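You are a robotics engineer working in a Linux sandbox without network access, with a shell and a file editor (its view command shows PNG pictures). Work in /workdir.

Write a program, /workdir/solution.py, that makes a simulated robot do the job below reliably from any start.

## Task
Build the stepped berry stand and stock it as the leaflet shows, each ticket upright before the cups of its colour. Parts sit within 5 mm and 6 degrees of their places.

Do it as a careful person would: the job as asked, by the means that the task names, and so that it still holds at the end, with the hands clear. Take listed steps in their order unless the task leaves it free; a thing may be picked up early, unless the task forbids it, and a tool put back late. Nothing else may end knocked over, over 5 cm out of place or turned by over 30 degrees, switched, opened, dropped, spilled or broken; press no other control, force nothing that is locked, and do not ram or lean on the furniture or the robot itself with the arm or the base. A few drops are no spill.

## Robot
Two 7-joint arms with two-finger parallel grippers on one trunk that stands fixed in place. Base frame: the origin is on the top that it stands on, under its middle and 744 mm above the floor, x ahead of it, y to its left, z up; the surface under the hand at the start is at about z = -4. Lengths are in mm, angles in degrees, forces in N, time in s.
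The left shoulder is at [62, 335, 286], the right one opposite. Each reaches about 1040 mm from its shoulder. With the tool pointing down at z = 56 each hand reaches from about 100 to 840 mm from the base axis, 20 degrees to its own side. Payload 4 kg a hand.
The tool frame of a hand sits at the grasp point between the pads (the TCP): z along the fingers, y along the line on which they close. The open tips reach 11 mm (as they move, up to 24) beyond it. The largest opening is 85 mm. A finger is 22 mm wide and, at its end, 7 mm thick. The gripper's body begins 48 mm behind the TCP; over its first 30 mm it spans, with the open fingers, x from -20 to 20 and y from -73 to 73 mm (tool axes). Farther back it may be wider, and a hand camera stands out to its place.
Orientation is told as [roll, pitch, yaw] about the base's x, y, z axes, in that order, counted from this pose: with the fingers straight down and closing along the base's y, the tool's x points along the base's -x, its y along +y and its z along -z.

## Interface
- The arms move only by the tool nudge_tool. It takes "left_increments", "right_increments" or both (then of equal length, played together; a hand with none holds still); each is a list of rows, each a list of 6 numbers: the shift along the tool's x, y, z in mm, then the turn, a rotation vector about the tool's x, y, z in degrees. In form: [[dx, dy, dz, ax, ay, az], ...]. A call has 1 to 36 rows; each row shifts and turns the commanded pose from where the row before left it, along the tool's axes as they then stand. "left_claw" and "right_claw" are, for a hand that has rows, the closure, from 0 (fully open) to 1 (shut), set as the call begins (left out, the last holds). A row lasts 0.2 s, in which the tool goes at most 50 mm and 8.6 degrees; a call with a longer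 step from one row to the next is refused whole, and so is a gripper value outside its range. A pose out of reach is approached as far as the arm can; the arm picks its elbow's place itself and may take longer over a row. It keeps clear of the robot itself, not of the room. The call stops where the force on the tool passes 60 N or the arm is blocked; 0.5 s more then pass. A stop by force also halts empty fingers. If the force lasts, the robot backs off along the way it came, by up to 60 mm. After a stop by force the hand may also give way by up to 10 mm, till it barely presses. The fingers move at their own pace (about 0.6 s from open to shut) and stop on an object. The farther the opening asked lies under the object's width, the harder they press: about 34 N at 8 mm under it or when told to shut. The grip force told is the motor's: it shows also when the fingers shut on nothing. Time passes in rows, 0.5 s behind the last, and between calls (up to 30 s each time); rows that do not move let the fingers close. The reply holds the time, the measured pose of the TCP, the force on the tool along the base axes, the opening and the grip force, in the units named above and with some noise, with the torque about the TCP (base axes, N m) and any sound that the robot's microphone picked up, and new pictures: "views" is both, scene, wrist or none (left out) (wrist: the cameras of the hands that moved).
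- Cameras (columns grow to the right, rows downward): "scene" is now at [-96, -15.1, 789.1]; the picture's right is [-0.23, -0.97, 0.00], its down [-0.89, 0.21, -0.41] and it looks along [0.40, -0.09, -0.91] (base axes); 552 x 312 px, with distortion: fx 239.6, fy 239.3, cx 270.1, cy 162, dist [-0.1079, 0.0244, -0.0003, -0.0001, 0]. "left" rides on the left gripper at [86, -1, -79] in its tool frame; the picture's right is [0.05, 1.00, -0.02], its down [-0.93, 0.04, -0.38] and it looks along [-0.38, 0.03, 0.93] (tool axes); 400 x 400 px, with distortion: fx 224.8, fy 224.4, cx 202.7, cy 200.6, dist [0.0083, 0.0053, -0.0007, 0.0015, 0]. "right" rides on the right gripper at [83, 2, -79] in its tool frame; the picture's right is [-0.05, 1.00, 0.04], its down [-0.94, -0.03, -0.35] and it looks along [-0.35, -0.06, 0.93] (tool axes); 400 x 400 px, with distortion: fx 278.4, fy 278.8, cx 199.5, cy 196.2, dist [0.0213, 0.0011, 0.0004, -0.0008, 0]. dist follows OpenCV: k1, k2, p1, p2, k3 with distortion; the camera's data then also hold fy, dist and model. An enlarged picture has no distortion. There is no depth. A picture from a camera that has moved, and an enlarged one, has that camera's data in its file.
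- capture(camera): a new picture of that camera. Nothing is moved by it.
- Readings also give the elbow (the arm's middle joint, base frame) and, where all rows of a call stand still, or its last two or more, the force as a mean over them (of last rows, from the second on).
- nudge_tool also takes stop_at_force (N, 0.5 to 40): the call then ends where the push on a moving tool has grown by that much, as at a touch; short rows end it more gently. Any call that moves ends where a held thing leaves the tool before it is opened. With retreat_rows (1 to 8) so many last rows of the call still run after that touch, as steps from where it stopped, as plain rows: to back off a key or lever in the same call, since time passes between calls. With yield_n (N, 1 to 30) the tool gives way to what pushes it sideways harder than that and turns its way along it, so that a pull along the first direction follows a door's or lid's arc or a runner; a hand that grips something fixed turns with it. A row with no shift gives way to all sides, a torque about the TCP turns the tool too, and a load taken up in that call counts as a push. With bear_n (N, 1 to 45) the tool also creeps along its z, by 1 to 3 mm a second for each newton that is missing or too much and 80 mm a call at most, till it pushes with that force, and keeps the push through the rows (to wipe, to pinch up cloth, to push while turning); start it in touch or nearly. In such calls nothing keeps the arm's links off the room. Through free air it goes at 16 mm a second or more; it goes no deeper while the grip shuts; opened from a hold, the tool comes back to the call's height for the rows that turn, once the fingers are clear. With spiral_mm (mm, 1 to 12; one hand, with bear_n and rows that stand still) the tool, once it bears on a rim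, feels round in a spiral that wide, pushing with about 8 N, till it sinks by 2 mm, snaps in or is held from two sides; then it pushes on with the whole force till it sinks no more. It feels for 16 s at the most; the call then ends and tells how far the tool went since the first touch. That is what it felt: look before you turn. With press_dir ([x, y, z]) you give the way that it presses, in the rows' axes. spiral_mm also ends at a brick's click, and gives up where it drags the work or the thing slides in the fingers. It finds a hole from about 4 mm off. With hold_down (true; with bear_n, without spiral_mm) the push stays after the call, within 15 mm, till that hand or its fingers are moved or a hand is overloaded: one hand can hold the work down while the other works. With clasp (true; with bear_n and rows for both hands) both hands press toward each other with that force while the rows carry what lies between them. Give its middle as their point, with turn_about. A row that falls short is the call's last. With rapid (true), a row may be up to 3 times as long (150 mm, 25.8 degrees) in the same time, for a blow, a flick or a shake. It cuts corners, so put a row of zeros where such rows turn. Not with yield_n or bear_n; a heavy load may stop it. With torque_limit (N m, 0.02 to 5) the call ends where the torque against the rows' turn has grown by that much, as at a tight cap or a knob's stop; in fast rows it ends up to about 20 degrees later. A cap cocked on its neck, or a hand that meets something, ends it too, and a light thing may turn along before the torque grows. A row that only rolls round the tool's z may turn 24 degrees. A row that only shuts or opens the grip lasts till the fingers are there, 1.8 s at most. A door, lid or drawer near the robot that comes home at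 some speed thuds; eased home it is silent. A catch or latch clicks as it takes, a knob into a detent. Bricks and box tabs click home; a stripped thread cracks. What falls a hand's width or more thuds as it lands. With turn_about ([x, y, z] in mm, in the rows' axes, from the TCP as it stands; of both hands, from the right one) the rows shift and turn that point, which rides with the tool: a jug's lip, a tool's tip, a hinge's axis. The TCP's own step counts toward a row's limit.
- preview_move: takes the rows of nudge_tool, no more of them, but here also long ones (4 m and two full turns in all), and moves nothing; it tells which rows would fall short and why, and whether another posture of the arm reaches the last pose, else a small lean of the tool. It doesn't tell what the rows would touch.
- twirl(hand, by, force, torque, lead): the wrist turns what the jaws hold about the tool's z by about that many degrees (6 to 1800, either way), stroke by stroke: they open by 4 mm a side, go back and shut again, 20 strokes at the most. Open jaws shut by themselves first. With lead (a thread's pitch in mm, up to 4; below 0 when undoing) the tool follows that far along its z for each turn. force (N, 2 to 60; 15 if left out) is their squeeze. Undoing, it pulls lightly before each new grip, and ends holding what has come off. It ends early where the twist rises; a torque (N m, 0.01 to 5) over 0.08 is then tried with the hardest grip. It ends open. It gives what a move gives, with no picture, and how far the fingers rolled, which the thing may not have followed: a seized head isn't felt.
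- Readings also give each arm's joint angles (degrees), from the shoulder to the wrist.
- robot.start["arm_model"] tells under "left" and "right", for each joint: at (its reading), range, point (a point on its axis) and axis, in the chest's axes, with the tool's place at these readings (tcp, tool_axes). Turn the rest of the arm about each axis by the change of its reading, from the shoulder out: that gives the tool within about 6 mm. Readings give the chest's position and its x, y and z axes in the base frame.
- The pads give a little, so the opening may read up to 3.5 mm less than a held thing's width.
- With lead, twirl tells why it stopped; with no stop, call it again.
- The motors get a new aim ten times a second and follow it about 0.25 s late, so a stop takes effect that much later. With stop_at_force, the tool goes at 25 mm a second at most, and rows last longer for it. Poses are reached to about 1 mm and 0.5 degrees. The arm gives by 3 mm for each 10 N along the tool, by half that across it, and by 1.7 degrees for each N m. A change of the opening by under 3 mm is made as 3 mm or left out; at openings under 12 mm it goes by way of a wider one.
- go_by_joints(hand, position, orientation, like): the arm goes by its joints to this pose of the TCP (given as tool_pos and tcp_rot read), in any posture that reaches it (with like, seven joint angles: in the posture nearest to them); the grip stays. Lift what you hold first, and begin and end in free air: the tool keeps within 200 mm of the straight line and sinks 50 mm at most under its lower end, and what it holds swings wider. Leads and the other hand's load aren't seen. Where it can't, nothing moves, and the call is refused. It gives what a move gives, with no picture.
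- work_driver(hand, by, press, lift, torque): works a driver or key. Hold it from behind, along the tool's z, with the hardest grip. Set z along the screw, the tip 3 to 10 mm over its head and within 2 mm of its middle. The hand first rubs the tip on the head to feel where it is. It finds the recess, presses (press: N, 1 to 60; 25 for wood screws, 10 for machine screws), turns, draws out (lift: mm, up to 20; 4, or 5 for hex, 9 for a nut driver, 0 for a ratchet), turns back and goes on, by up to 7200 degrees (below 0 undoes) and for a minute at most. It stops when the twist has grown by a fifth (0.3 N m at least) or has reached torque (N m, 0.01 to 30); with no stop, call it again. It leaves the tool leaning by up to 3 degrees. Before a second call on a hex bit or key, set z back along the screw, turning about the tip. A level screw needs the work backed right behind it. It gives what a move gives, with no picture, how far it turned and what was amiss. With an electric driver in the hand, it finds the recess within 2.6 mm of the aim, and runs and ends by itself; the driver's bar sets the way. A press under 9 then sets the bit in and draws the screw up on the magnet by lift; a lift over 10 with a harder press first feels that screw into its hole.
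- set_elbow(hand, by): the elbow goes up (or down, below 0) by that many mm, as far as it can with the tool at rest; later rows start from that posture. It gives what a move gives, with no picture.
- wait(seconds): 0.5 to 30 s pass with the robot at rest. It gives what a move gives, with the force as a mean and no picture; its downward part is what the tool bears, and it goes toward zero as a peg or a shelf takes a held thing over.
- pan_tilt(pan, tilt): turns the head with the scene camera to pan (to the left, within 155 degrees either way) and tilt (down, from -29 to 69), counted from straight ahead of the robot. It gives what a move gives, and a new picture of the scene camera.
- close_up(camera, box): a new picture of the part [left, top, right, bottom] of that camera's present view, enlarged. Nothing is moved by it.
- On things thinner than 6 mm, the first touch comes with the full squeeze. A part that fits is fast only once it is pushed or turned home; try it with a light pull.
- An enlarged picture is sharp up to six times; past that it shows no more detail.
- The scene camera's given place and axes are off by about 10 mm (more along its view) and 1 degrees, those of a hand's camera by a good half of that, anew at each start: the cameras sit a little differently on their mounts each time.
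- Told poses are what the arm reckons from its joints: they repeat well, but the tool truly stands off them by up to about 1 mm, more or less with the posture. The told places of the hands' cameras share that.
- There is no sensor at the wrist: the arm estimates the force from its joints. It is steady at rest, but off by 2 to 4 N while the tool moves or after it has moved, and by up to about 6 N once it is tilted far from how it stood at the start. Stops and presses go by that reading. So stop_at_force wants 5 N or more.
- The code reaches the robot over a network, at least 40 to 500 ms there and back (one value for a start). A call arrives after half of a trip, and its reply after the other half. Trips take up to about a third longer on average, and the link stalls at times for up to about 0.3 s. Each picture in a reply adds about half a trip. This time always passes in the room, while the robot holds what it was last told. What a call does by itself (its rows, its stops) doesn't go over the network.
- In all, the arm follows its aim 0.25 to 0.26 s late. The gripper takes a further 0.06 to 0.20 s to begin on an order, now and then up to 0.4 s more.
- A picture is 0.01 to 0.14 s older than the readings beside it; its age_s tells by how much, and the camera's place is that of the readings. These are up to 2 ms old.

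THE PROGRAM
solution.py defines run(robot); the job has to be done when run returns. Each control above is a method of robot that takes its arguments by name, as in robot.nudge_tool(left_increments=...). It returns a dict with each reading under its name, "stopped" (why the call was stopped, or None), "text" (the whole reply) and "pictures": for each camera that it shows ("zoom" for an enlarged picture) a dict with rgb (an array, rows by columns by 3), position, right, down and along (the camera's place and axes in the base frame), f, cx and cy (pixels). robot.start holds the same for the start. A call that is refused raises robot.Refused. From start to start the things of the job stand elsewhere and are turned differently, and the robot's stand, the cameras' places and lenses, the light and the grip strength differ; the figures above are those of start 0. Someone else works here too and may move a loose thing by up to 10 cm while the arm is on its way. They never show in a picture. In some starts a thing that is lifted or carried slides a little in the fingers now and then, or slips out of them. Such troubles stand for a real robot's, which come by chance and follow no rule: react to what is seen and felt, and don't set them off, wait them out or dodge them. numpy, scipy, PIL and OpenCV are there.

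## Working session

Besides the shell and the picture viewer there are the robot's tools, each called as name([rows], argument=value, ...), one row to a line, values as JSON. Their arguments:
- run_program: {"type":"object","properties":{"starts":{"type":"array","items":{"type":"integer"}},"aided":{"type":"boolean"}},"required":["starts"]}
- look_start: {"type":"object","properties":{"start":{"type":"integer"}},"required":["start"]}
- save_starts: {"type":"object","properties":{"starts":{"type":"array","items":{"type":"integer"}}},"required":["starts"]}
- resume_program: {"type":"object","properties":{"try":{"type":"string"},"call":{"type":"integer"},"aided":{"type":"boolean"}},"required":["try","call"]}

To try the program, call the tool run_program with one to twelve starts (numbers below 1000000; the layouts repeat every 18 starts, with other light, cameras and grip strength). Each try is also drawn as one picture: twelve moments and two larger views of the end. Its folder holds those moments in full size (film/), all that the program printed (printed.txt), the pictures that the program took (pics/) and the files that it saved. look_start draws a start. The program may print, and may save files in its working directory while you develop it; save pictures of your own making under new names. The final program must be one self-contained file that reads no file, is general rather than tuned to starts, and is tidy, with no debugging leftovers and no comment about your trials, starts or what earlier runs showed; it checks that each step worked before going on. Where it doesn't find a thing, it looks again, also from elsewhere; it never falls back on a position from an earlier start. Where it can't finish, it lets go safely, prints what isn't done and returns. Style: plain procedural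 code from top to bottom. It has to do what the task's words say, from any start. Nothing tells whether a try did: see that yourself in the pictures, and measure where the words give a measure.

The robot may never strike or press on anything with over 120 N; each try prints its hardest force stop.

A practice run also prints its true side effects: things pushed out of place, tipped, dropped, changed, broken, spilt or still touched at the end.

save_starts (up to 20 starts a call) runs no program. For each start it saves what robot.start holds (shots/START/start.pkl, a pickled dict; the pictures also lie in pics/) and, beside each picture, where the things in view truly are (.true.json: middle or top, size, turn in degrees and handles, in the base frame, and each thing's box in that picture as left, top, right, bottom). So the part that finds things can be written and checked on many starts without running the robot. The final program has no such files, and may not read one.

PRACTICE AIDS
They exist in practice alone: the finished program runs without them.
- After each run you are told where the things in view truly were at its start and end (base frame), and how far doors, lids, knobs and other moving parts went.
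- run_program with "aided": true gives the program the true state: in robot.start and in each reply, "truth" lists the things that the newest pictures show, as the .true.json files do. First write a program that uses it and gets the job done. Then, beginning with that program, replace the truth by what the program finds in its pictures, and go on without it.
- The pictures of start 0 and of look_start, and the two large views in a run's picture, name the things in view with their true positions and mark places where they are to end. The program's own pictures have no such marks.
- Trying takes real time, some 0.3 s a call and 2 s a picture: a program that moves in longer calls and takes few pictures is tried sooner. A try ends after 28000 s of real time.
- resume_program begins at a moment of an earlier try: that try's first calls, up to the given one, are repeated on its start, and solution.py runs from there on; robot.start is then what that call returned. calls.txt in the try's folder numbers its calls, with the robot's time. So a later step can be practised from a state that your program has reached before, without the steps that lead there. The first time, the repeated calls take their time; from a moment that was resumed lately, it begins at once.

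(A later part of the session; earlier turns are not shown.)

```bash
cd /workdir && cat src/50_find.py
```

```text
# ---------------------------------------------------------------- finding things

def grid(low, high, step, level):
    return np.stack(np.meshgrid(np.arange(low[0], high[0], step), np.arange(low[1], high[1], step), level), -1).reshape(-1, 3)


def open_to(w, view, points):
    """Which points are in the picture and not behind the robot."""
    return in_picture(view, project(lens_of(w, view), points)) & ~hidden(points, eye_of(w, view), view.robot, 0)


def table_colour(w, view):
    """The commonest nearly neutral colour at the table's level."""
    points = grid([0, -500], [700, 500], 8, w.table)
    colours = sample(cv2.blur(view.image, (5, 5)), project(lens_of(w, view), points[open_to(w, view, points)]))
    logs = np.log(np.vstack([colours, np.full(3, np.median(view.image))]) + 4)
    cast = np.zeros(2)
    for share in (60, 50, 40):
        away = length(np.diff(logs) - cast)
        common = np.median(logs[away <= np.percentile(away, share)], 0)
        cast = np.diff(common)
    return np.exp(common) - 4


def balanced(w, view):
    """Sets the camera's white balance from this view."""
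    table = table_colour(w, view)
    w.balance[view.camera] = w.balance[view.camera] * table.mean() / table
    view.image = (view.image * table.mean() / table).astype(np.float32)
    return view


def pixels_per_mm(w, view):
    return view.focal / max(1.2 * eye_of(w, view)[2], 150)


def paint_map(w, view, paint):
    """1 where the view shows the paint, with lettering and small gaps filled in, and 0 elsewhere."""
    if paint not in view.maps:
        soft = cv2.GaussianBlur(view.image, (0, 0), 1.0)
        red, green, blue = cv2.split(np.log(soft + 4))
        hue, saturation = bearing(red - green, green - blue), np.hypot(red - green, green - blue)
        if paint == "white":
            mask = (saturation < 0.16) & (soft.mean(-1) > 1.15 * table_colour(w, view).mean())
        else:
            middle, leeway, least = PAINTS[paint]
            mask = (np.abs(wrap(hue - middle)) < leeway) & (saturation > least)
        size = 2 * round(4 * pixels_per_mm(w, view)) + 1
        view.maps[paint] = cv2.morphologyEx(cv2.medianBlur(mask.astype(np.uint8), 3), cv2.MORPH_CLOSE,
                                            cv2.getStructuringElement(cv2.MORPH_ELLIPSE, (size, size))).astype(np.float32)
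    return view.maps[paint]


def outline_scores(matrix, eye, image, edges, places, reach):
    """For each place, how well the image steps up across the edges when they are shifted there."""
    which, edge_of = np.nonzero(((eye - places) @ edges[:, 6:9].T > (edges[:, :3] * edges[:, 6:9]).sum(1))
                                & ((eye - places) @ edges[:, 9:12].T <= (edges[:, :3] * edges[:, 9:12]).sum(1)))
    pixels, inward = edge_pixels(matrix, np.c_[places[which] + edges[edge_of, :3], edges[edge_of, 3:6]])
    inside, outside = sample(image, pixels + reach * inward), sample(image, pixels - reach * inward)
    rise = ((inside - outside) * edges[edge_of, 12:]).sum(1) / ((inside + outside).mean(1) / 2 + 15)
    return np.bincount(which, np.tanh(np.maximum(rise, 0) / 0.15), len(places)) / (np.bincount(which, None, len(places)) + 1)


def search(w, view, thing, places, turns, step, count, least):
    """The poses, made of a place and a turn, in which the thing's outline matches the view best.

    At least that share of its spots has to show its paint; with none asked for, the thing is near its known pose.
    """
    matrix, eye = lens_of(w, view), eye_of(w, view)
    reach = 0.5 * step * pixels_per_mm(w, view) + 0.5
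    soft, paint = (cv2.GaussianBlur(image, (0, 0), 0.6 * reach) for image in (view.image, paint_map(w, view, thing.paint)))
    edges = w.random.permutation(thing.edges[thing.edges[:, 2] >= thing.sunk])[:2000 if thing.kind == "cup" else 300]
    if least:
        middle = middle_of(w, thing, turns[0])[2] * Z
        places = places[sample(cv2.dilate(paint, np.ones((15, 15))), project(matrix, places + middle)) > 0.5]
        places = places[open_to(w, view, places + middle)]
    else:
        edges = visible_edges(w, view, thing, thing.pose)
    found = []
    for turned in turns:
        spots, near = apply(sized(turned, w.scale), thing.spots), places
        for some, needed in ((spots[::len(spots) // 3], 0.6 * least), (spots, least)):
            score = sample(paint, project(matrix, near[:, None] + some)).mean(1) * bool(least)
            near, score = near[score >= needed], score[score >= needed]
        for i in range(0, len(near), 1000):
            score[i:i + 1000] += outline_scores(matrix, eye, soft, moved_edges(edges, turned, w.scale), near[i:i + 1000], reach)
        found += [(score[i], shift(*near[i]) @ turned) for i in np.argsort(-score)[:40 * count - 39]]
    best = []
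    for _, pose in sorted(found, key=lambda pair: -pair[0]):
        if all(length(pose[:3, 3] - other[:3, 3]) > 2.5 * step for other in best):
            best.append(pose)
            if len(best) == count:
                break
    return best


def refine(w, views, thing, pose, spread, reaches, axes=np.eye(4)):
    """The thing's pose fitted to the views, and the share of its outline that they show.

    The spread holds the leeway along and about the given axes.
    """
    support = 0.0
    for stage in (reaches[:-1], reaches[-2:]):
        sights = [(view, edges) for view in views if len(edges := visible_edges(w, view, thing, pose)) > 11]
        if not sights:
            return pose, 0.0
        middle = shift(*middle_of(w, thing, pose)) @ axes
        before = np.array([lens_of(w, view) @ middle for view, _ in sights])
        after = sized(inverse(middle) @ pose, w.scale)
        values, _, shares = fit(sights, lambda v: before @ twist(v) @ after, spread, stage)
        pose = middle @ twist(values) @ inverse(middle) @ pose
        support = np.average(shares, weights=[len(edges) for _, edges in sights])
    return pose, support


def painted(w, view, thing, pose):
    """Share of the thing's spots that show its paint."""
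    spots = apply(sized(pose, w.scale), thing.spots)
    spots = spots[open_to(w, view, spots)]
    return (sample(paint_map(w, view, thing.paint), project(lens_of(w, view), spots)).sum() + 0.7) / (len(spots) + 1)


def settle(w, views, thing, start, spread, axes=np.eye(4)):
    reach = int(np.clip(max(spread[:2]) * views[0].focal / length(eye_of(w, views[0]) - start[:3, 3]), 4, 12))
    return refine(w, views, thing, start, spread, [reach, reach] + [reach, 7, 5] * (spread is ANYHOW) + [3, 2, 2], axes)


def best_match(w, views, thing, starts, spread):
    """The best of the fits from several starting poses, and the trust that its outline and paint deserve."""
    fits = [settle(w, views, thing, start, spread) for start in starts]
    fits = [(pose, support * min(1.0, painted(w, views[0], thing, pose) / 0.65) - 0.08 * (tilt_of(pose) > 110)) for pose, support in fits]
    return max(fits, key=lambda pair: pair[1], default=(None, 0.0))


def locate(w, view, thing, spread, axes=np.eye(4)):
    """Pose and support of a thing that stands within a few spreads of where it is expected."""
    middle = shift(*middle_of(w, thing, thing.pose)) @ axes
    axis = np.argmax(spread[3:])
    angles = np.linspace(-3, 3, 6 * int(np.ceil(spread[3 + axis] / 4)) + 1) * spread[3 + axis]
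    turns = middle @ turn(np.eye(3)[axis], angles) @ inverse(middle) @ thing.pose
    steps = [np.arange(-round(1.5 * reach), round(1.5 * reach) + 1) * 2.5 * (reach > 1) for reach in spread[:3]]
    places = np.unique(np.stack(np.meshgrid(*steps), -1).reshape(-1, 3), axis=0) @ axes[:3, :3].T
    expected = refine(w, [view], thing, thing.pose, spread, [4, 3, 2, 2], axes)
    starts = [thing.pose] + search(w, view, thing, places, turns, 2.5, 3, 0.0)
    best = max((settle(w, [view], thing, start, spread, axes) for start in starts), key=lambda pair: pair[1])
    return best if best[1] > expected[1] + 0.06 else expected


def find_and_size(w, view, thing, low, high, turns):
    """Pose and scale of a large thing whose size is known only roughly."""
    places = grid(low, high, 10, w.table + np.arange(-90, 91, 36))
    pose, trust = best_match(w, [view], thing, search(w, view, thing, places, turns, 13, 4, 0.7), [13, 13, 30, 0.2, 0.2, 5])
    if trust < 0.6:
        raise Trouble(f"the {thing.name} was not found")
    eye = eye_of(w, view)
    factor = (eye[2] - w.table) / (eye[2] - pose[2, 3])
    return shift(*(factor - 1) * (pose[:3, 3] - eye)) @ pose, factor * w.scale


def table_edge(w, view, frame, outward, across, sense):
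    """How far along the frame's x the table ends: where the brightness steps up (sense 1) or down (-1) along a line."""
    points = apply(frame, np.stack(np.meshgrid(outward, across, 0), -1).reshape(-1, 3))
    level = np.log(sample(view.image, project(lens_of(w, view), points)).mean(1) + 8)
    clear = open_to(w, view, points) & ~hidden(points + 9 * Z, eye_of(w, view), surroundings(w), 6) & (level > 2.2)
    level, clear = level.reshape(len(across), -1), clear.reshape(len(across), -1)
    clear = clear[:, 6:] & clear[:, :-6]
    steps = np.tanh(sense * (level[:, 6:] - level[:, :-6]) / 0.25) * clear
    return outward[3 + np.argmax(steps.sum(0) / (clear.sum(0) + 0.3 * len(across)))]


def find_room(w, view):
    """Finds the leaflet, the walls behind it and on the right, and the next table on the left."""
    plain = varied(w, scale=1.0, room={})
    leaflet = new_thing("leaflet")
    pose, size = find_and_size(plain, view, leaflet, [380, -450], [800, 450], turn(Z, np.arange(-118, -61, 2)) @ turn(X, LEAFLET.slope))
    frame = shift(*pose[:3, 3]) @ turn(Z, yaw_of(pose) + 90)
    plain.room["leaflet"] = moved(leaflet.blocks, pose, size)
    back = table_edge(plain, view, frame, np.arange(110, 400, 3), np.arange(-500, 600, 10), 1)
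    right = table_edge(plain, view, frame @ turn(Z, -90), np.arange(240, 900, 3), np.arange(-500, back, 8), 1)
    left = table_edge(plain, view, frame @ turn(Z, 90), np.arange(240, 1100, 3), np.arange(-back, 500, 8), -1)
    w.room.update(leaflet=swollen(plain.room["leaflet"], 6), walls=moved(
        [block([back - 15, -1500, 0], [back + 300, 1500, 1500]), block([-1500, -right - 300, 0], [back, 15 - right, 1500]),
         block([-900, left + 50, 0], [back, left + 900, 230])], frame))
    w.leaflet = sized(pose, size)
    w.top = SimpleNamespace(frame=frame, low=[-700, 10 - right], high=[back, left])


def free_places(w, view, step, around):
    """Points of the table that the view shows; around is a point and a radius, or None."""
    places = apply(w.top.frame, grid(w.top.low, w.top.high, step, 0)) * [1, 1, 0] + w.table * Z
    if around:
        places = places[length(places[:, :2] - around[0][:2]) < around[1]]
    places = places[in_picture(view, project(lens_of(w, view), places))]
    return places[~hidden(places, eye_of(w, view), w.room["leaflet"], -6)]


def search_steps(thing):
    """How finely a thing is sought, in place and in angle."""
    return {"plinth": (10, 4), "side": (7, 6), "tread": (7, 4), "ticket": (4, 9), "cup": (3, 15)}[thing.kind]


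def find_upright(w, view, thing, around=None):
    """Looks for a loose thing that stands as it was laid out."""
    step, angle = search_steps(thing)
    needed = {"plinth": 0.7, "side": 0.7, "tread": 0.84, "ticket": 0.72, "cup": 0.56}[thing.kind]
    places = free_places(w, view, step, around) + RACK.floor * Z * bool(thing.sunk)
    places = places[clearance(places[:, None] + 8 * Z, 0.0, part_blocks(w, [thing])) > 14]
    turns = turn(Z, np.arange(0, 360 / len(likenesses(thing)), angle))
    starts = search(w, view, thing, places, turns, step, 4, 0.6 if thing.colour else 0.7)
    pose, trust = best_match(w, [view], thing, starts, [step, step, 0.5, 0.1, 0.1, 5])
    print(" ", thing.name, round(trust, 2), end="")  # DEV
    if trust > needed:
        thing.pose = pose
        if thing.sunk:
            rack = block([-112, -22, -4], [112, 22, 16]) if thing.kind == "side" else block([-40, -12, -4], [40, 12, 14])
            thing.rack, w.room[id(thing)] = pose, moved(rack, pose, w.scale)
    return trust > needed


def unexplained(w, view, paint):
    """The view with the paint of the known parts faded."""
    mask = paint_map(w, view, paint).copy()
    for thing in w.things[1:]:
        if thing.pose is not None and thing.paint == paint:
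            pixels = project(lens_of(w, view) @ sized(thing.pose, w.scale), thing.edges[:, :3])
            if np.abs(pixels).max() < 9999:
                cv2.fillConvexPoly(mask, cv2.convexHull(pixels.astype(np.int32)), 0.4)
    return varied(view, maps={paint: mask})


def fallen_poses(w, view, thing, around, tilts, levels):
    """For each tilt and each height above the table, the poses in which the thing matches the view best."""
    step, angle = search_steps(thing)
    places, yaws = free_places(w, view, step, around), turn(Z, np.arange(0, 360, angle))
    return [pose for tilt in tilts for level in levels
            for pose in search(w, view, thing, places + level * Z, yaws @ resting(w, thing, turn(X, tilt)), step, 2, 0.55)]


def match_fallen(w, views, thing, around):
    """Pose and trust of a thing that may lie anyhow; the bare table is the likeliest place."""
    views = [unexplained(w, views[0], thing.paint)] + views[1:]
    starts = fallen_poses(w, views[0], thing, around, LYING[thing.kind], [0])
    level = best_match(w, views, thing, starts, ON_TABLE)
    if level[1] > 0.9:
        return level
    starts += fallen_poses(w, views[0], thing, around, LYING[thing.kind], [22, 50, 80, 110])
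    starts += fallen_poses(w, views[0], thing, around, LEANING[thing.kind], [0, 30, 70])
    free = best_match(w, views, thing, starts, ANYHOW)
    return free if free[1] > level[1] + 0.06 else level


def lettering_up(w, view, ticket, pose):
    """The ticket's pose with its top where the name is, which is printed wider than the price."""
    poses = pose, pose @ shift(z=TICKET.height * w.scale) @ turn(Y, 180)
    points = np.array([[sign * x, 0, z] for sign in (-1, 1) for x in range(15, 24) for z in range(23, 28)])
    return max(poses, key=lambda way: sample(view.image, project(lens_of(w, view) @ sized(way, w.scale), points)).min(1).mean())


def find_missing(w, view):
    given_up = set()
    for thing in w.things:
        if thing.pose is None and thing.name not in given_up and not find_upright(w, view, thing):
            given_up.add(thing.name)
    return sorted(given_up)
```

```bash
cd /workdir && cat src/60_survey.py src/70_plan.py
```

```text
# ---------------------------------------------------------------- getting to know the table

def look_at(w, hand, point, distance, spin=None, lean=0.0):
    """A view of the point from a hand's camera, with the tool turned about as wished."""
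    spins, leans = (values.ravel() for values in np.meshgrid(np.arange(-180, 180, 15), np.arange(-40, 41, 10)))
    tools = turn(Z, spins) @ turn(Y, leans) @ DOWN
    tools[:, :3, 3] = point - tools[:, :3, :3] @ apply(w.mount[hand], distance * Z)
    visit(w, hand, tools, ((leans - lean) / 15) ** 2 + (0 if spin is None else (wrap(spins - spin) / 30) ** 2))
    return snap(w, hand)


def close_views(w, point, distance, stances):
    """Views of the point from the nearer hand, for each spin (from the arm's direction) and lean that it can take up."""
    hand, views = HANDS[bool(point[1] < 0)], []
    facing = bearing(*(point - w.arms[hand].shoulder)[:2]) + 180
    for spin, lean in stances:
        try:
            travel(w, other_hand(hand), PARKED)
            views.append(look_at(w, hand, point, distance, None if spin is None else facing + spin, lean))
        except Trouble as trouble:
            print(f"One view is left out: {trouble}.")
            back_off(w, hand)
    return views


def find_plinth_and_room(w):
    """Returns the scene view in which they were found."""
    for pan, tilt in ((0, 58), (-14, 54), (14, 54), (0, 48)):
        turn_head(w, pan, tilt)
        view = balanced(w, panorama(w))
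        try:
            w.plinth.pose, w.scale = find_and_size(w, view, w.plinth, [100, -480], [620, 480], turn(Z, np.arange(0, 360, 4)))
            find_room(w, view)
            return view
        except Trouble as trouble:
            print(f"Looking again: {trouble}.")
    raise Trouble("the plinth or the leaflet was not found")


def plinth_views(w, hand):
    """Views of the plinth from several sides and at several slants."""
    middle = w.plinth.pose[:3, 3]
    facing = bearing(*(middle - w.arms[hand].shoulder)[:2]) + 180
    views = []
    for spin, lean, distance, aside in ((-90, -15, 390, 0), (-45, 20, 330, 0), (0, 0, 460, 110), (0, 0, 290, 0), (0, 0, 400, -110),
                                        (45, 20, 400, 0), (90, -15, 340, 0)):
        try:
            views.append(look_at(w, hand, middle + apply(turn(Z, facing), aside * Y), distance, facing + spin, lean))
        except Trouble as trouble:
            print(f"One view of the plinth is left out: {trouble}.")
            back_off(w, hand)
    if len(views) < 3:
        raise Trouble(f"the {hand} camera could not be calibrated")
    table = np.median([table_colour(w, view) for view in views], 0)
    w.balance[hand] = w.balance[hand] * table.mean() / table
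    return views


def calibrate(w, views):
    """Fits the cameras' mountings together with the plinth's place, height and size."""
    cameras = list(w.correction)
    spread = np.r_[np.tile([6, 6, 6, 0.6, 0.6, 0.6, 0.3], 2), 10, 10, 15, 1, 1, 1, 0.3, 15, 15, 8, 1.5, 0.04]
    pose, scale, total = w.plinth.pose, w.scale, np.zeros(len(spread))

    def placed(v):
        return pose @ twist([*v[21:24], 0, 0, v[24]])

    def matrices(v):
        return [lens(view, v[7 * cameras.index(view.camera):]) @ sized(placed(v), scale * (1 + v[25])) for view in views]

    for reaches in ([30, 24, 18, 12, 8, 5], [5, 3, 2, 2, 2]):
        sights = [(view, visible_edges(w, view, w.plinth, w.plinth.pose)) for view in views]
        total, doubt, shares = fit(sights, matrices, spread, reaches, total)
        w.correction = dict(zip(cameras, total[:21].reshape(3, 7)))
        w.plinth.pose, w.scale = placed(total), scale * (1 + total[25])
    w.table = w.plinth.pose[2, 3]
    print("calibrated", w.correction, doubt, shares, w.plinth.pose[:3, 3], yaw_of(w.plinth.pose), w.scale * 288)  # DEV
    if shares.min() < 0.5 or shares.mean() < 0.75:
        raise Trouble("the views of the plinth do not agree")


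def patrol(w, view, near):
    """Points from which to look the table over: first those near the given one and hidden in the scene view."""
    points = apply(w.top.frame, grid(np.add(w.top.low, [100, 120]), w.top.high, 240, 0))
    points = points[~hidden(points, eye_of(w, view), w.room["leaflet"], 0)]
    shown = [open_to(w, view, point + circle(0, 0, 0, 80)).mean() for point in points]
    return points[np.argsort(shown + length(points - near) / 400)]


def find_parts(w, view):
    """Finds the parts in a scene view, and with the hands' cameras where that fails."""
    missing = find_missing(w, view)
    kin = [thing.pose[:3, 3] for thing in w.things if thing.pose is not None and thing.kind in " ".join(missing)]
    for point in patrol(w, view, np.mean(kin or [np.zeros(3)], 0)):
        for close in close_views(w, point, 460, [(None, 0)] if missing else []):
            missing = find_missing(w, close)
            print("looked", point, missing)  # DEV


def read_leaflet(w):
    """The colours of the three columns, left to right, from the leaflet's last panel."""
    panel = grid([LEAFLET.width * 0.16, 0], [LEAFLET.width * 0.5, LEAFLET.height * 0.32], 1, 0)
    points = apply(w.leaflet, panel)
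    for attempt in range(3):
        view, = close_views(w, points.mean(0), 300 + 60 * attempt, [(None, 0)][:attempt]) or [snap_at(w, "scene", points)]
        pixels = project(lens_of(w, view), points)
        counts = {colour: ndimage.uniform_filter1d(np.bincount((panel[:, 0] - panel[0, 0]).round().astype(int),
                                                               sample(paint_map(w, view, colour), pixels)), 11)
                  for colour in COLOURS}
        order = sorted(counts, key=lambda colour: counts[colour].argmax())
        pitches = np.diff([counts[colour].argmax() for colour in order])
        print("leaflet", order, pitches, [c.max() for c in counts.values()])  # DEV
        if min(count.max() for count in counts.values()) > 12 and pitches.min() > 0.6 * pitches.max():
            return order
    raise Trouble("the leaflet could not be read")


def survey(w):
    """Measures the room and the cameras and finds all parts; the hands stay high meanwhile."""
    w.room["unseen"] = block([-400, -1500, 0], [1500, 1500, 130])
    for hand in HANDS:
        travel(w, hand, PARKED)
    views = [find_plinth_and_room(w)]
    for hand in HANDS:
        w.strength = max(w.strength, nudge(w, hand, np.zeros((12, 6)), 0)[hand + "_grip_force"])
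        print("strength", w.reading[hand + "_grip_force"])  # DEV
        set_fingers(w, hand, 85)
        views += plinth_views(w, hand)
        travel(w, hand, PARKED)
    calibrate(w, views)
    find_room(w, views[0])
    w.columns = read_leaflet(w)
    find_parts(w, views[0])
    del w.room["unseen"]


# ---------------------------------------------------------------- planning a transfer

def new_grip(point, width, depth, facing, lean, cost):
    """A way to hold a thing: the pads close on the point, and their tips reach the depth beyond it.

    Unleaned, the hand comes down the z of the facing pose and closes along its y.
    """
    pose = shift(*point) @ facing @ turn(Y, lean) @ DOWN @ shift(z=depth - tip_reach(width))
    return SimpleNamespace(pose=pose, width=width, cost=cost + (lean / 16) ** 2)


def low_grip(point, width, above, facing, lean, cost):
    """A grip on a flat thing in which the tips stay just above the point on its underside."""
    return new_grip(point + (above + 11 * abs(np.sin(np.radians(lean)))) * facing[:3, 2], width, 0, facing, lean, cost)


def grips(w, thing):
    """The ways to hold the thing, cheapest first; the dearest ones serve to raise it when it has fallen over."""
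    s, plain, leans = w.scale, np.eye(4), np.array([0, 12, -12, 24, -24, 36, -36, 48, -48])
    if thing.kind == "cup":
        found = [new_grip(s * (CUP.rim - 1) * Z, 2 * s * CUP.rim_radius, depth, plain, lean, (20 - depth) / 3)
                 for depth in (20, 13) for lean in [*leans, 58, -58]]
    elif thing.kind == "side":
        found = [new_grip(s * np.array([6, 0, z]), s * SIDE.thickness, 14, turn(Z, spin), lean, (z - 50) / 20 + spin / 60)
                 for z in (50, 56) for spin in (0, 180) for lean in leans]
        found += [low_grip(s * np.array([x, face * SIDE.thickness / 2, top / 2]), s * top, 1.5, turn(X, 90 * face) @ turn(Z, 180), lean, cost)
                  for x, top, cost in ((-12, SIDE.low + SIDE.rise, 10), (-40, SIDE.low, 14)) for face in (-1, 1) for lean in (25, 35, 45)]
    elif thing.kind == "tread":
        found = [low_grip(x * X, s * TREAD.width, 2.5, plain, lean, abs(x) / 10 + abs(lean) / 12)
                 for x in (0, 25, -25, 50, -50, 75, -75, 100, -100) for lean in leans]
        found += [low_grip(s * np.array([x, 0, TREAD.height]), s * TREAD.width, 1.5, turn(X, 180), lean, 10 + abs(x) / 10)
                  for x in (0, 60) for lean in (25, 45)]
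        found += [new_grip(s * np.array([x, 14, TREAD.height / 2]), s * TREAD.height, 14, turn(X, -90) @ turn(Z, spin), lean, 10)
                  for x in (-37, 37) for spin in (0, 180) for lean in (25, 45)]
    else:
        # A ticket is held by its faces, near the end that is farther from the camera, so that the knuckles pass between the cups.
        found = [new_grip([x * s, 0, s * TICKET.height - 5], s * TICKET.thickness, 7, plain, lean, abs(x - 17) / 10)
                 for x in (17, 22, 8, -17) for lean in leans[:7]]
        found += [low_grip(s * np.array([0, -TICKET.thickness / 2, 32]), s * TICKET.length, 0.7, turn(X, -90) @ turn(Z, -90), lean, 30)
                  for lean in (38, 45)]
    body = moved(thing.blocks, plain, s)
    fitting = []
    for grip in found:
        balls = beads(hand_blocks(grip.width)[:5], 8)
        if clearance(apply(grip.pose, balls[:, :3])[None], balls[:, 3], body)[0] > 3:
            fitting += [varied(grip, opening=min(grip.width + spare, 85), cost=grip.cost + 5 * i) for i, spare in enumerate(SPARES)]
    return sorted(fitting, key=lambda grip: grip.cost)


def best_approach(w, hand, thing, tools, opening, picking):
    """Cost, tool pose and first posture of the best of several ways to pick or place the thing."""
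    balls = beads(hand_blocks(opening), 6)
    lowered = varied(w, table=w.table - 12)
    back, up = tools @ shift(z=-HOVER if picking else -60), shift(z=LIFT) @ tools
    room = np.where((apply(tools, balls[:, :3])[..., 2] - balls[:, 3]).min(1) > w.table, 200.0, 0.0) * (tools[:, 2, 2] < 0)
    for poses in (tools, tools @ shift(z=-15), tools @ shift(z=-35), tools @ shift(z=-60), back, shift(z=LIFT / 2) @ tools, up):
        alive = room > 1
        if alive.any():
            room[alive] = np.minimum(room[alive], hand_room(lowered, hand, poses[alive], balls, [thing]))
    alive = room > 1
    if not alive.any():
        return np.inf, None, None
    paths = np.stack([back, (back + tools) / 2, tools, (tools + up) / 2, up], 1)[alive]
    joints, cost = best_postures(w, hand, paths if picking else paths[:, ::-1], [thing])
    cost += 6 * np.maximum(1 - room[alive] / 12, 0) ** 2 + (joints[:, 6] / 200) ** 2
    return cost.min(), tools[alive][cost.argmin()], joints[cost.argmin()]


def with_parked(w, hand):
    """The world as it will be once that arm is out of the way."""
    return varied(w, reading={**w.reading, hand + "_joint angles": PARKED})


def plan_transfer(w, things, targets):
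    """The thing, hand and grip with which one of the targets is reached most easily, or None."""
    best = None
    for grip in grips(w, things[0]) if things else []:
        for thing in things:
            for hand in sorted(HANDS, key=lambda hand: length(w.arms[hand].shoulder - thing.pose[:3, 3])):
                limit = best.cost if best else np.inf
                cost = grip.cost + 2 * thing.misses[hand] + 0.5 * (np.abs(joints_of(w, other_hand(hand)) - PARKED).max() > 10)
                world = with_parked(w, other_hand(hand))
                if cost < limit:
                    effort, tool, joints = best_approach(world, hand, thing, thing.pose @ likenesses(thing) @ grip.pose, grip.opening, True)
                    cost += effort
                if cost < limit:
                    effort, end, _ = best_approach(world, hand, thing, targets @ grip.pose, min(grip.width + SLACK, 85), False)
                    cost += effort
                if cost < limit:
                    best = SimpleNamespace(thing=thing, hand=hand, grip=grip, cost=cost, tool=tool, joints=joints,
                                           target=end @ inverse(grip.pose))
    return best


def free_rests(w, thing, turned):
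    """Poses in which the thing, so turned, can rest on a free part of the table: the best few for each direction."""
    places = grid([120, -480], [600, 481], 30, w.table)
    blocks = np.vstack([surroundings(w, [thing])[1:], mast_blocks(), own_column(w, "left"), own_column(w, "right")])
    balls = beads(moved(thing.blocks, resting(w, thing, turned), w.scale), 20)
    rests = [np.empty((0, 4, 4))]
    for yaw in turn(Z, np.arange(0, 360, 30)):
        poses = np.array([shift(*place) for place in places]) @ yaw
        room = clearance(apply(poses, balls[:, :3]), balls[:, 3], blocks)
        best = np.argsort(length(places - 340 * X) / 15 - np.minimum(room, 55) + w.random.uniform(0, 8, len(room)))[:4]
        rests.append(poses[best[room[best] > 18]] @ resting(w, thing, turned))
    return np.concatenate(rests)


def plan_relay(w, things, goals):
    """A transfer of one of the things to a rest, upright or else on end, from which it can be taken further; or None."""
    for thing in things:
        onward = goals
        for turned in turn(Y, [0] if thing.colour else [0, 90, -90] if thing.kind == "tread" else [0, 90]):
            rests = untried = free_rests(w, thing, turned)
            for _ in range(8):
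                plan = len(untried) and plan_transfer(w, [thing], untried)
                if not plan:
                    break
                rested = varied(thing, pose=plan.target)
                if plan_transfer(varied(w, things=[other for other in w.things if other is not thing]), [rested], onward):
                    return plan
                untried = untried[[max(gap(rest, plan.target)) > 45 for rest in untried]]
            if onward is goals:
                onward = np.concatenate([goals, rests])
    return None
```

```bash
cd /workdir && cat src/75_move_parts.py src/80_world.py
```

```text
# ---------------------------------------------------------------- checking by sight

def seated(w):
    return [thing for thing in w.things if thing.seat is not None]


def loose(w):
    return [thing for thing in w.things[1:] if thing.seat is None]


def whole_stand(w):
    """The plinth and all that sits on it as one thing."""
    edges, core = [w.plinth.edges], [w.plinth.core]
    for part in seated(w):
        seat = sized(np.eye(4), 1 / w.scale) @ sized(part.seat, w.scale)
        directions = (part.edges[:, 3:12].reshape(-1, 3) @ seat[:3, :3].T).reshape(-1, 9)
        edges.append(np.c_[apply(seat, part.edges[:, :3]), directions, part.edges[:, 12:]])
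        core.append(moved(part.blocks, seat))
    return varied(w.plinth, edges=np.vstack(edges), core=np.vstack(core))


def set_stand(w, pose):
    w.plinth.pose = shift(*pose[:2, 3], w.table) @ turn(Z, yaw_of(pose))
    for thing in seated(w):
        thing.pose = w.plinth.pose @ thing.seat


def overview(w):
    return snap_at(w, "scene", apply(w.plinth.pose, np.vstack([oblong(0, 0, z, 340, 290) for z in (0, 130)])))


def watch_stand(w):
    """Makes sure with the scene camera that the stand has not been moved."""
    pose, support = refine(varied(w, things=loose(w)), [overview(w)], whole_stand(w), w.plinth.pose,
                           [8, 8, 0.1, 0.01, 0.01, 3], [14, 12, 8, 5, 3, 2, 2])
    print("  watch", d6(w.plinth.pose, pose)[[0, 1, 5]], round(support, 2))  # DEV
    if support < 0.5:
        w.stand_lost = True
        raise Trouble("the stand is not where it was")
    if gap(pose, w.plinth.pose)[0] > 3:
        set_stand(w, pose)


def check_stand(w, view):
    """Updates the place of the stand from a close view."""
    pose, support = refine(varied(w, things=loose(w)), [view], whole_stand(w), w.plinth.pose,
                           [3, 3, 0.3, 0.01, 0.01, 1], [8, 5, 3, 2, 2])
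    print("  stand", d6(w.plinth.pose, pose)[[0, 1, 2, 5]], round(support, 2))  # DEV
    if support > 0.25 and gap(pose, w.plinth.pose)[0] < 5:
        set_stand(w, pose)


def check_loose(w, view, thing):
    """Updates the place of a thing that is about to be taken."""
    before = thing.pose
    pose, trust = locate(w, view, thing, [3, 3, 0.3, 0.1, 0.1, 0.01 if thing.kind == "cup" and tilt_of(before) < 10 else 2])
    print("  loose", pose is not None and d6(before, pose)[[0, 1, 2, 5]], round(trust, 2))  # DEV
    if trust > TRUST[thing.kind]:
        thing.pose = pose
    elif not find_upright(w, view, thing, (before[:3, 3], 130)):
        thing.pose = None
    if thing.pose is None or gap(before, thing.pose)[0] > 7:
        raise Trouble(f"the {thing.name} is not where it was")


def check_neighbours(w, view, thing):
    """Updates the places of the loose things round about, as far as the view shows them well."""
    for other in loose(w):
        if other is thing or other.pose is None:
            continue
        spots = apply(sized(other.pose, w.scale), other.spots)
        shown = open_to(w, view, spots) & ~hidden(spots, eye_of(w, view), part_blocks(w, [other]), 0)
        if shown.mean() > 0.8 and length(spots - thing.pose[:3, 3]).min() < 180:
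            pose, trust = best_match(w, view, other, [other.pose], [4, 4, 0.1, 0.1, 0.1, 2])
            if trust > TRUST[other.kind]:
                other.pose = pose
            elif find_upright(w, view, other, (other.pose[:3, 3], 130)):
                raise Trouble(f"the {other.name} has been moved")


def texture(view):
    logs = np.log(view.image + 12)
    return np.tanh((cv2.GaussianBlur(logs, (0, 0), 1.5) - cv2.GaussianBlur(logs, (0, 0), 5)) / 0.08)


def imprint(w, view, cup):
    """Points on the near side of a cup and the pattern that they show."""
    heights = np.r_[np.arange(4, 46, 3), np.arange(46, 62)]
    radii = np.interp(heights, [0, CUP.rim, 55, 62], [CUP.foot_radius, CUP.neck_radius, 16, 0])
    points = np.vstack([circle(0, 0, z, radius, int(2.5 * radius)) for z, radius in zip(heights, radii)]) * w.scale
    eye = apply(inverse(cup.pose), eye_of(w, view))
    points = points[(unit(points - np.minimum(points[:, 2:] + 2, 35) * Z) * unit(eye - points)).sum(1) > 0.2]
    return points, sample(texture(view), project(lens_of(w, view) @ cup.pose, points)).ravel()


def track_cup(w, view, pose, axes, points, pattern):
    """The slid and swung pose in which a cup shows its imprint best, and how well it does."""
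    pivot = shift(*apply(pose, CUP.rim * w.scale * Z)) @ axes
    image, slide = texture(view), np.zeros(3)
    for ranges in ((np.arange(-6, 7, 2), np.arange(-12, 21, 1.5), np.arange(-18, 19, 3)), 3 * [np.arange(-1.5, 1.6, 0.5)]):
        slides = slide + np.stack(np.meshgrid(*ranges), -1).reshape(-1, 3)
        poses = turn(Y, slides[:, 2])
        poses[:, 0, 3], poses[:, 2, 3] = slides[:, 0], -slides[:, 1]
        poses = pivot @ poses @ inverse(pivot) @ pose
        match = unit(sample(image, project(lens_of(w, view) @ poses, points)).reshape(len(poses), -1)) @ unit(pattern)
        best = np.argmax(match - np.abs(slides) @ [0.02, 0.005, 0.005])
        slide = slides[best]
    return poses[best], match[best]


def track_board(w, view, thing, pose, axes, doubtful):
    """The pose of a held flat part, and whether it has slid from the expected one.

    The hand's camera sees it nearly edge-on, so a slide is measured with the scene camera as well.
    """
    steady, support = refine(w, [view], thing, pose, [0.4, 0.8, 0.3, 0.3, 0.15, 0.3], [3, 2, 2], axes)
    spread = [3, 0.8, 3, 0.4, 4, 0.4]
    slid, better = locate(w, view, thing, spread, axes)
    print("  board", round(support, 2), round(better, 2), end="")  # DEV
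    if better < 0.4 or better < support + 0.05 or gap(slid, steady)[0] < 2.5 and support > 0.65 and not doubtful:
        return steady, False
    if thing.kind != "tread":
        around = snap_at(w, "scene", apply(slid, thing.edges[:, :3] * 1.3))
        slid = refine(w, [view, around], thing, slid, spread, [8, 5, 3, 2, 2], axes)[0]
    return slid, True


def feels_load(w, hand):
    force, opening = w.reading[hand + "_grip_force"], w.reading[hand + "_width"]
    return force > 0.9 if w.held[hand].kind == "cup" else force > 3 and opening > 1.5


def check_hold(w, hand, view, doubtful=False):
    """Updates how the thing sits in the fingers."""
    thing, tool, grasp = w.held[hand], tool_of(w, hand), w.grasp[hand]
    axes, there = turn(Z, bearing(*tool[:2, 1]) - 90), feels_load(w, hand)
    if thing.kind == "cup":
        pose, match = track_cup(w, view, tool @ grasp.hold, axes, *grasp.imprint)
        print("  match", round(match, 2), end="")  # DEV
        if match > 0.33:
            thing.pose, there = pose, True
    elif there:
        thing.pose, slid = track_board(w, view, thing, tool @ grasp.hold, axes, doubtful)
        if slid:
            print(" SLID", end="")  # DEV
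            grasp.hold = inverse(tool) @ thing.pose
    print("  held", d6(tool, thing.pose @ inverse(w.hold[hand])), w.reading[hand + "_width"], w.reading[hand + "_grip_force"])  # DEV
    w.hold[hand] = inverse(tool) @ thing.pose
    if not there:
        thing.pose = w.held[hand] = None
        lost(w, hand)  # DEV
        raise Trouble(f"the {thing.name} slipped out")


def misfit(thing, pose, target):
    """Distance and angle from the target; a cup may be turned about its axis."""
    distance, angle = gap(pose, target)
    return distance, tilt_of(inverse(target) @ pose) if thing.kind == "cup" else angle


def check_seat(w, views, thing):
    """Makes sure that a part sits where it belongs."""
    pose, support = refine(w, views, thing, thing.pose, [2, 2, 2, 2, 2, 2], [8, 5, 3, 2, 2])
    distance, angle = misfit(thing, pose, thing.pose)
    print("  seat", thing.name, d6(thing.pose, pose), round(support, 2))  # DEV
    if support < 0.35 or distance > 4.5 or angle > 5.5:
        thing.seat, thing.pose = None, pose if support > 0.6 else None
        raise Trouble(f"the {thing.name} is not in its seat")


# ---------------------------------------------------------------- picking and placing

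def let_go(w, hand):
    """Opens the fingers a little, draws them back and opens them fully."""
    set_fingers(w, hand, w.grasp[hand].width + SLACK)
    w.held[hand] = None
    glide(w, hand, tool_of(w, hand) @ shift(z=-60), 12)
    set_fingers(w, hand, 85)


def close_on(w, hand, thing, width, firmer=0.0):
    """Grips the thing. A cup is thin, so the fingers' last stretch is short and they arrive slowly."""
    opening = width - np.interp(w.strength, STRENGTHS, SQUEEZE[thing.kind]) - firmer
    if thing.kind == "cup":
        set_fingers(w, hand, opening + 3.6)
    found = set_fingers(w, hand, opening)
    w.held[hand], w.hold[hand] = thing, inverse(tool_of(w, hand)) @ thing.pose
    w.grasp[hand] = SimpleNamespace(width=width, hold=w.hold[hand])
    print("  grip", round(opening - width, 1), round(found - width, 1), w.reading[hand + "_grip_force"])  # DEV
    if found > width + 2.5 or not (thing.kind == "cup" or feels_load(w, hand)):
        let_go(w, hand)
        raise Trouble(f"the fingers did not get hold of the {thing.name}")


def raise_load(w, hand, goal, pace, rest=1):
    nudge(w, hand, np.vstack([rows_between(tool_of(w, hand), goal, pace), np.zeros((rest, 6))]))
    check_hold(w, hand, snap(w, hand))
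    if gap(tool_of(w, hand), goal)[0] > 3:
        glide(w, hand, goal, pace)


def take_cup(w, hand, cup, width):
    """Finds the lightest grip in which the cup does not slide when it is lifted a little."""
    tool, pose = tool_of(w, hand), cup.pose
    pose = shift(*-tool[:3, 1] * apply(inverse(tool) @ pose, CUP.rim * Z)[1]) @ pose
    for firmer in np.arange(7) * 0.2:
        cup.pose = pose
        close_on(w, hand, cup, width, firmer)
        if feels_load(w, hand) or w.reading[hand + "_width"] < width - 2:
            w.grasp[hand].imprint = imprint(w, snap(w, hand), cup)
            raise_load(w, hand, shift(z=6) @ tool, 6, 5)
            if gap(w.hold[hand], w.grasp[hand].hold)[0] < 2:
                return
            glide(w, hand, tool, 3)
    let_go(w, hand)
    cup.pose = pose
    raise Trouble(f"the {cup.name} slides in the fingers")


def pick(w, thing, plan):
    hand, width = plan.hand, plan.grip.width
    grip = inverse(thing.pose) @ plan.tool
    travel(w, other_hand(hand), PARKED)
    travel(w, hand, plan.joints)
    view = snap(w, hand)
    check_loose(w, view, thing)
    check_neighbours(w, view, thing)
    try:
        glide(w, hand, thing.pose @ grip @ shift(z=-60), 10, width + SPARE)
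        for short in (28, 0):
            check_loose(w, snap(w, hand), thing)
            if feel(w, hand, thing.pose @ grip @ shift(z=-short), 5):
                raise Trouble(f"the fingers met something beside the {thing.name}")
        check_loose(w, snap(w, hand), thing)
    except Trouble:
        glide(w, hand, plan.tool @ shift(z=-HOVER), 12)
        raise
    thing.home, tool = thing.pose, tool_of(w, hand)
    (take_cup if thing.kind == "cup" else close_on)(w, hand, thing, width)
    thing.sunk = 0
    raise_load(w, hand, shift(z=LIFT) @ tool, 8)


def carry_over(w, hand, target):
    """Takes the held thing above the target; returns the target turned the way in which the thing arrives."""
    thing = w.held[hand]
    tools = shift(z=LET_GO[thing.kind]) @ target @ likenesses(thing) @ inverse(w.hold[hand])
    cost, tool, joints = best_approach(w, hand, thing, tools, w.grasp[hand].width + SLACK, False)
    if not np.isfinite(cost):
        raise Trouble(f"the {thing.name} cannot be set down as it is held")
    travel(w, hand, joints)
    return shift(z=-LET_GO[thing.kind]) @ tool @ w.hold[hand]


def insert(w, hand, seat):
    """Sets the held thing into its seat on the stand."""
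    thing = w.held[hand]
    seat = inverse(w.plinth.pose) @ carry_over(w, hand, w.plinth.pose @ seat)
    entry = ENTRY[thing.kind] * w.scale

    def tool_for(x, y, z):
        return w.plinth.pose @ seat @ shift(x, y, z) @ inverse(w.hold[hand])

    def look(doubtful=False):
        view = snap(w, hand)
        check_hold(w, hand, view, doubtful)
        check_stand(w, view)

    watch_stand(w)
    look()
    for attempt, (x, y) in enumerate(((0, 0), (0, 0), (0, 0.8), (0, -0.8), (1.4, 0), (-1.4, 0), (1.2, 1), (-1.2, -1), (1.2, -1),
                                      (-1.2, 1), (2.8, 0), (-2.8, 0))):
        glide(w, hand, tool_for(x, y, entry + 10), 8)
        look(attempt == 1)
        for height in (6, 3):
            glide(w, hand, tool_for(x, y, entry + height), 4)
        feel(w, hand, tool_for(x, y, LET_GO[thing.kind] - 1), 2.5)
        check_hold(w, hand, snap(w, hand))
        distance, angle = misfit(thing, thing.pose, w.plinth.pose @ seat @ shift(z=LET_GO[thing.kind]))
        print("  in", d6(w.plinth.pose @ seat, thing.pose))  # DEV
        if distance < 0.42 * (entry - LET_GO[thing.kind]) and angle < (5 if thing.colour else 2.5):
            let_go(w, hand)
            thing.seat, thing.pose = seat, w.plinth.pose @ seat
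            return
        glide(w, hand, shift(z=8) @ tool_of(w, hand), 4)
    raise Trouble(f"the {thing.name} did not go into its seat")


def new_world(robot):
    start = robot.start
    cameras = HANDS + ("scene",)
    w = SimpleNamespace(robot=robot, reading=start, arms={hand: read_arm(start, hand) for hand in HANDS},
                        head=camera_pose(start["pictures"]["scene"]), correction={c: np.zeros(7) for c in cameras},
                        balance={c: np.ones(3) for c in cameras}, held=dict.fromkeys(HANDS), hold={}, grasp={}, strength=0.0, room={},
                        table=-4.0, scale=1.0, stand_lost=False, random=np.random.default_rng(0))
    w.mount = {hand: inverse(tool_of(w, hand)) @ camera_pose(start["pictures"][hand]) for hand in HANDS}
    w.plinth = new_thing("plinth")
    w.things = [w.plinth] + [new_thing(kind) for kind in 3 * ["tread"] + 2 * ["side"]]
    w.things += [new_thing(kind, colour=colour) for kind in 3 * ["cup"] + ["ticket"] for colour in COLOURS]
    return w


def leaflet_steps(w):
    """Names of the parts and their seats on the plinth, in the leaflet's order."""
    p = PLINTH
    rows = [(p.groove_y + (i - 1) * SIDE.run, p.groove_floor + SIDE.low + i * SIDE.rise) for i in range(3)]
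    steps = [("side", (i * p.groove_x, p.groove_y, p.groove_floor), 90) for i in (-1, 1)]
    steps += [("tread", (0, y, z), 0) for y, z in rows]
    steps += [(f"{colour} cup", (i * TREAD.pitch, y, z + TREAD.pocket_floor), 0)
              for i, colour in enumerate(w.columns, -1) for y, z in rows]
    steps += [(f"{colour} ticket", (i * p.pitch, p.rail_y, p.slot_floor), 0) for i, colour in enumerate(w.columns, -1)]
    return [(name, shift(*w.scale * np.array(place)) @ turn(Z, yaw)) for name, place, yaw in steps]


def open_steps(w):
    return [(name, seat) for name, seat in leaflet_steps(w) if not any(gap(seat, thing.seat)[0] < 1 for thing in seated(w))]


def do_step(w, name, seat):
    holding = [hand for hand in HANDS if w.held[hand]]
    if not holding:
        choice = [thing for thing in loose(w) if thing.name == name and thing.pose is not None]
        target = w.plinth.pose @ seat @ shift(z=LET_GO[name.split()[-1]])
        plans = [(plan, thing) for thing in choice if (plan := plan_transfer(w, thing, target))]
        if not plans:
            raise Trouble(f"no {name} can be taken to its seat")
        plan, thing = min(plans, key=lambda pair: pair[0].cost)
        print(name, plan.hand, "cost", round(plan.cost, 1), "lean", round(180 - tilt_of(plan.tool)), thing.pose[:3, 3])  # DEV
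        thing.misses[plan.hand] += 1
        pick(w, thing, plan)
        holding = [plan.hand]
    thing = w.held[holding[0]]
    insert(w, holding[0], seat)
    view = snap(w, holding[0])
    check_stand(w, view)
    check_seat(w, [view], thing)


def recover(w):
    """Gets the hands clear and finds again whatever has gone astray."""
    for hand in HANDS:
        if w.held[hand]:
            check_hold(w, hand, snap(w, hand))
        back_off(w, hand)
        if not w.held[hand]:
            set_fingers(w, hand, 85)
    if w.stand_lost or any(thing.pose is None for thing in w.things):
        for hand in HANDS:
            travel(w, hand, PARKED)
        view = panorama(w)
        stand = whole_stand(w)
        if w.stand_lost and find_upright(varied(w, things=loose(w)), view, stand, (stand.pose[:3, 3], 130)):
            set_stand(w, stand.pose)
        w.stand_lost = False
        print("missing", find_missing(w, view))


def run(robot):
    w = new_world(robot)
    survey(w)
    failures = 0
    while open_steps(w) and failures < 4:
        checkpoint(w)  # DEV
        try:
            if failures:
                recover(w)
            do_step(w, *open_steps(w)[0])
            failures = 0
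        except Trouble as trouble:
            print(f"TROUBLE: {trouble}.")
            failures += 1
    print("open", [name for name, _ in open_steps(w)])
    for hand in HANDS:
        travel(w, hand, PARKED)
    panorama(w)
```

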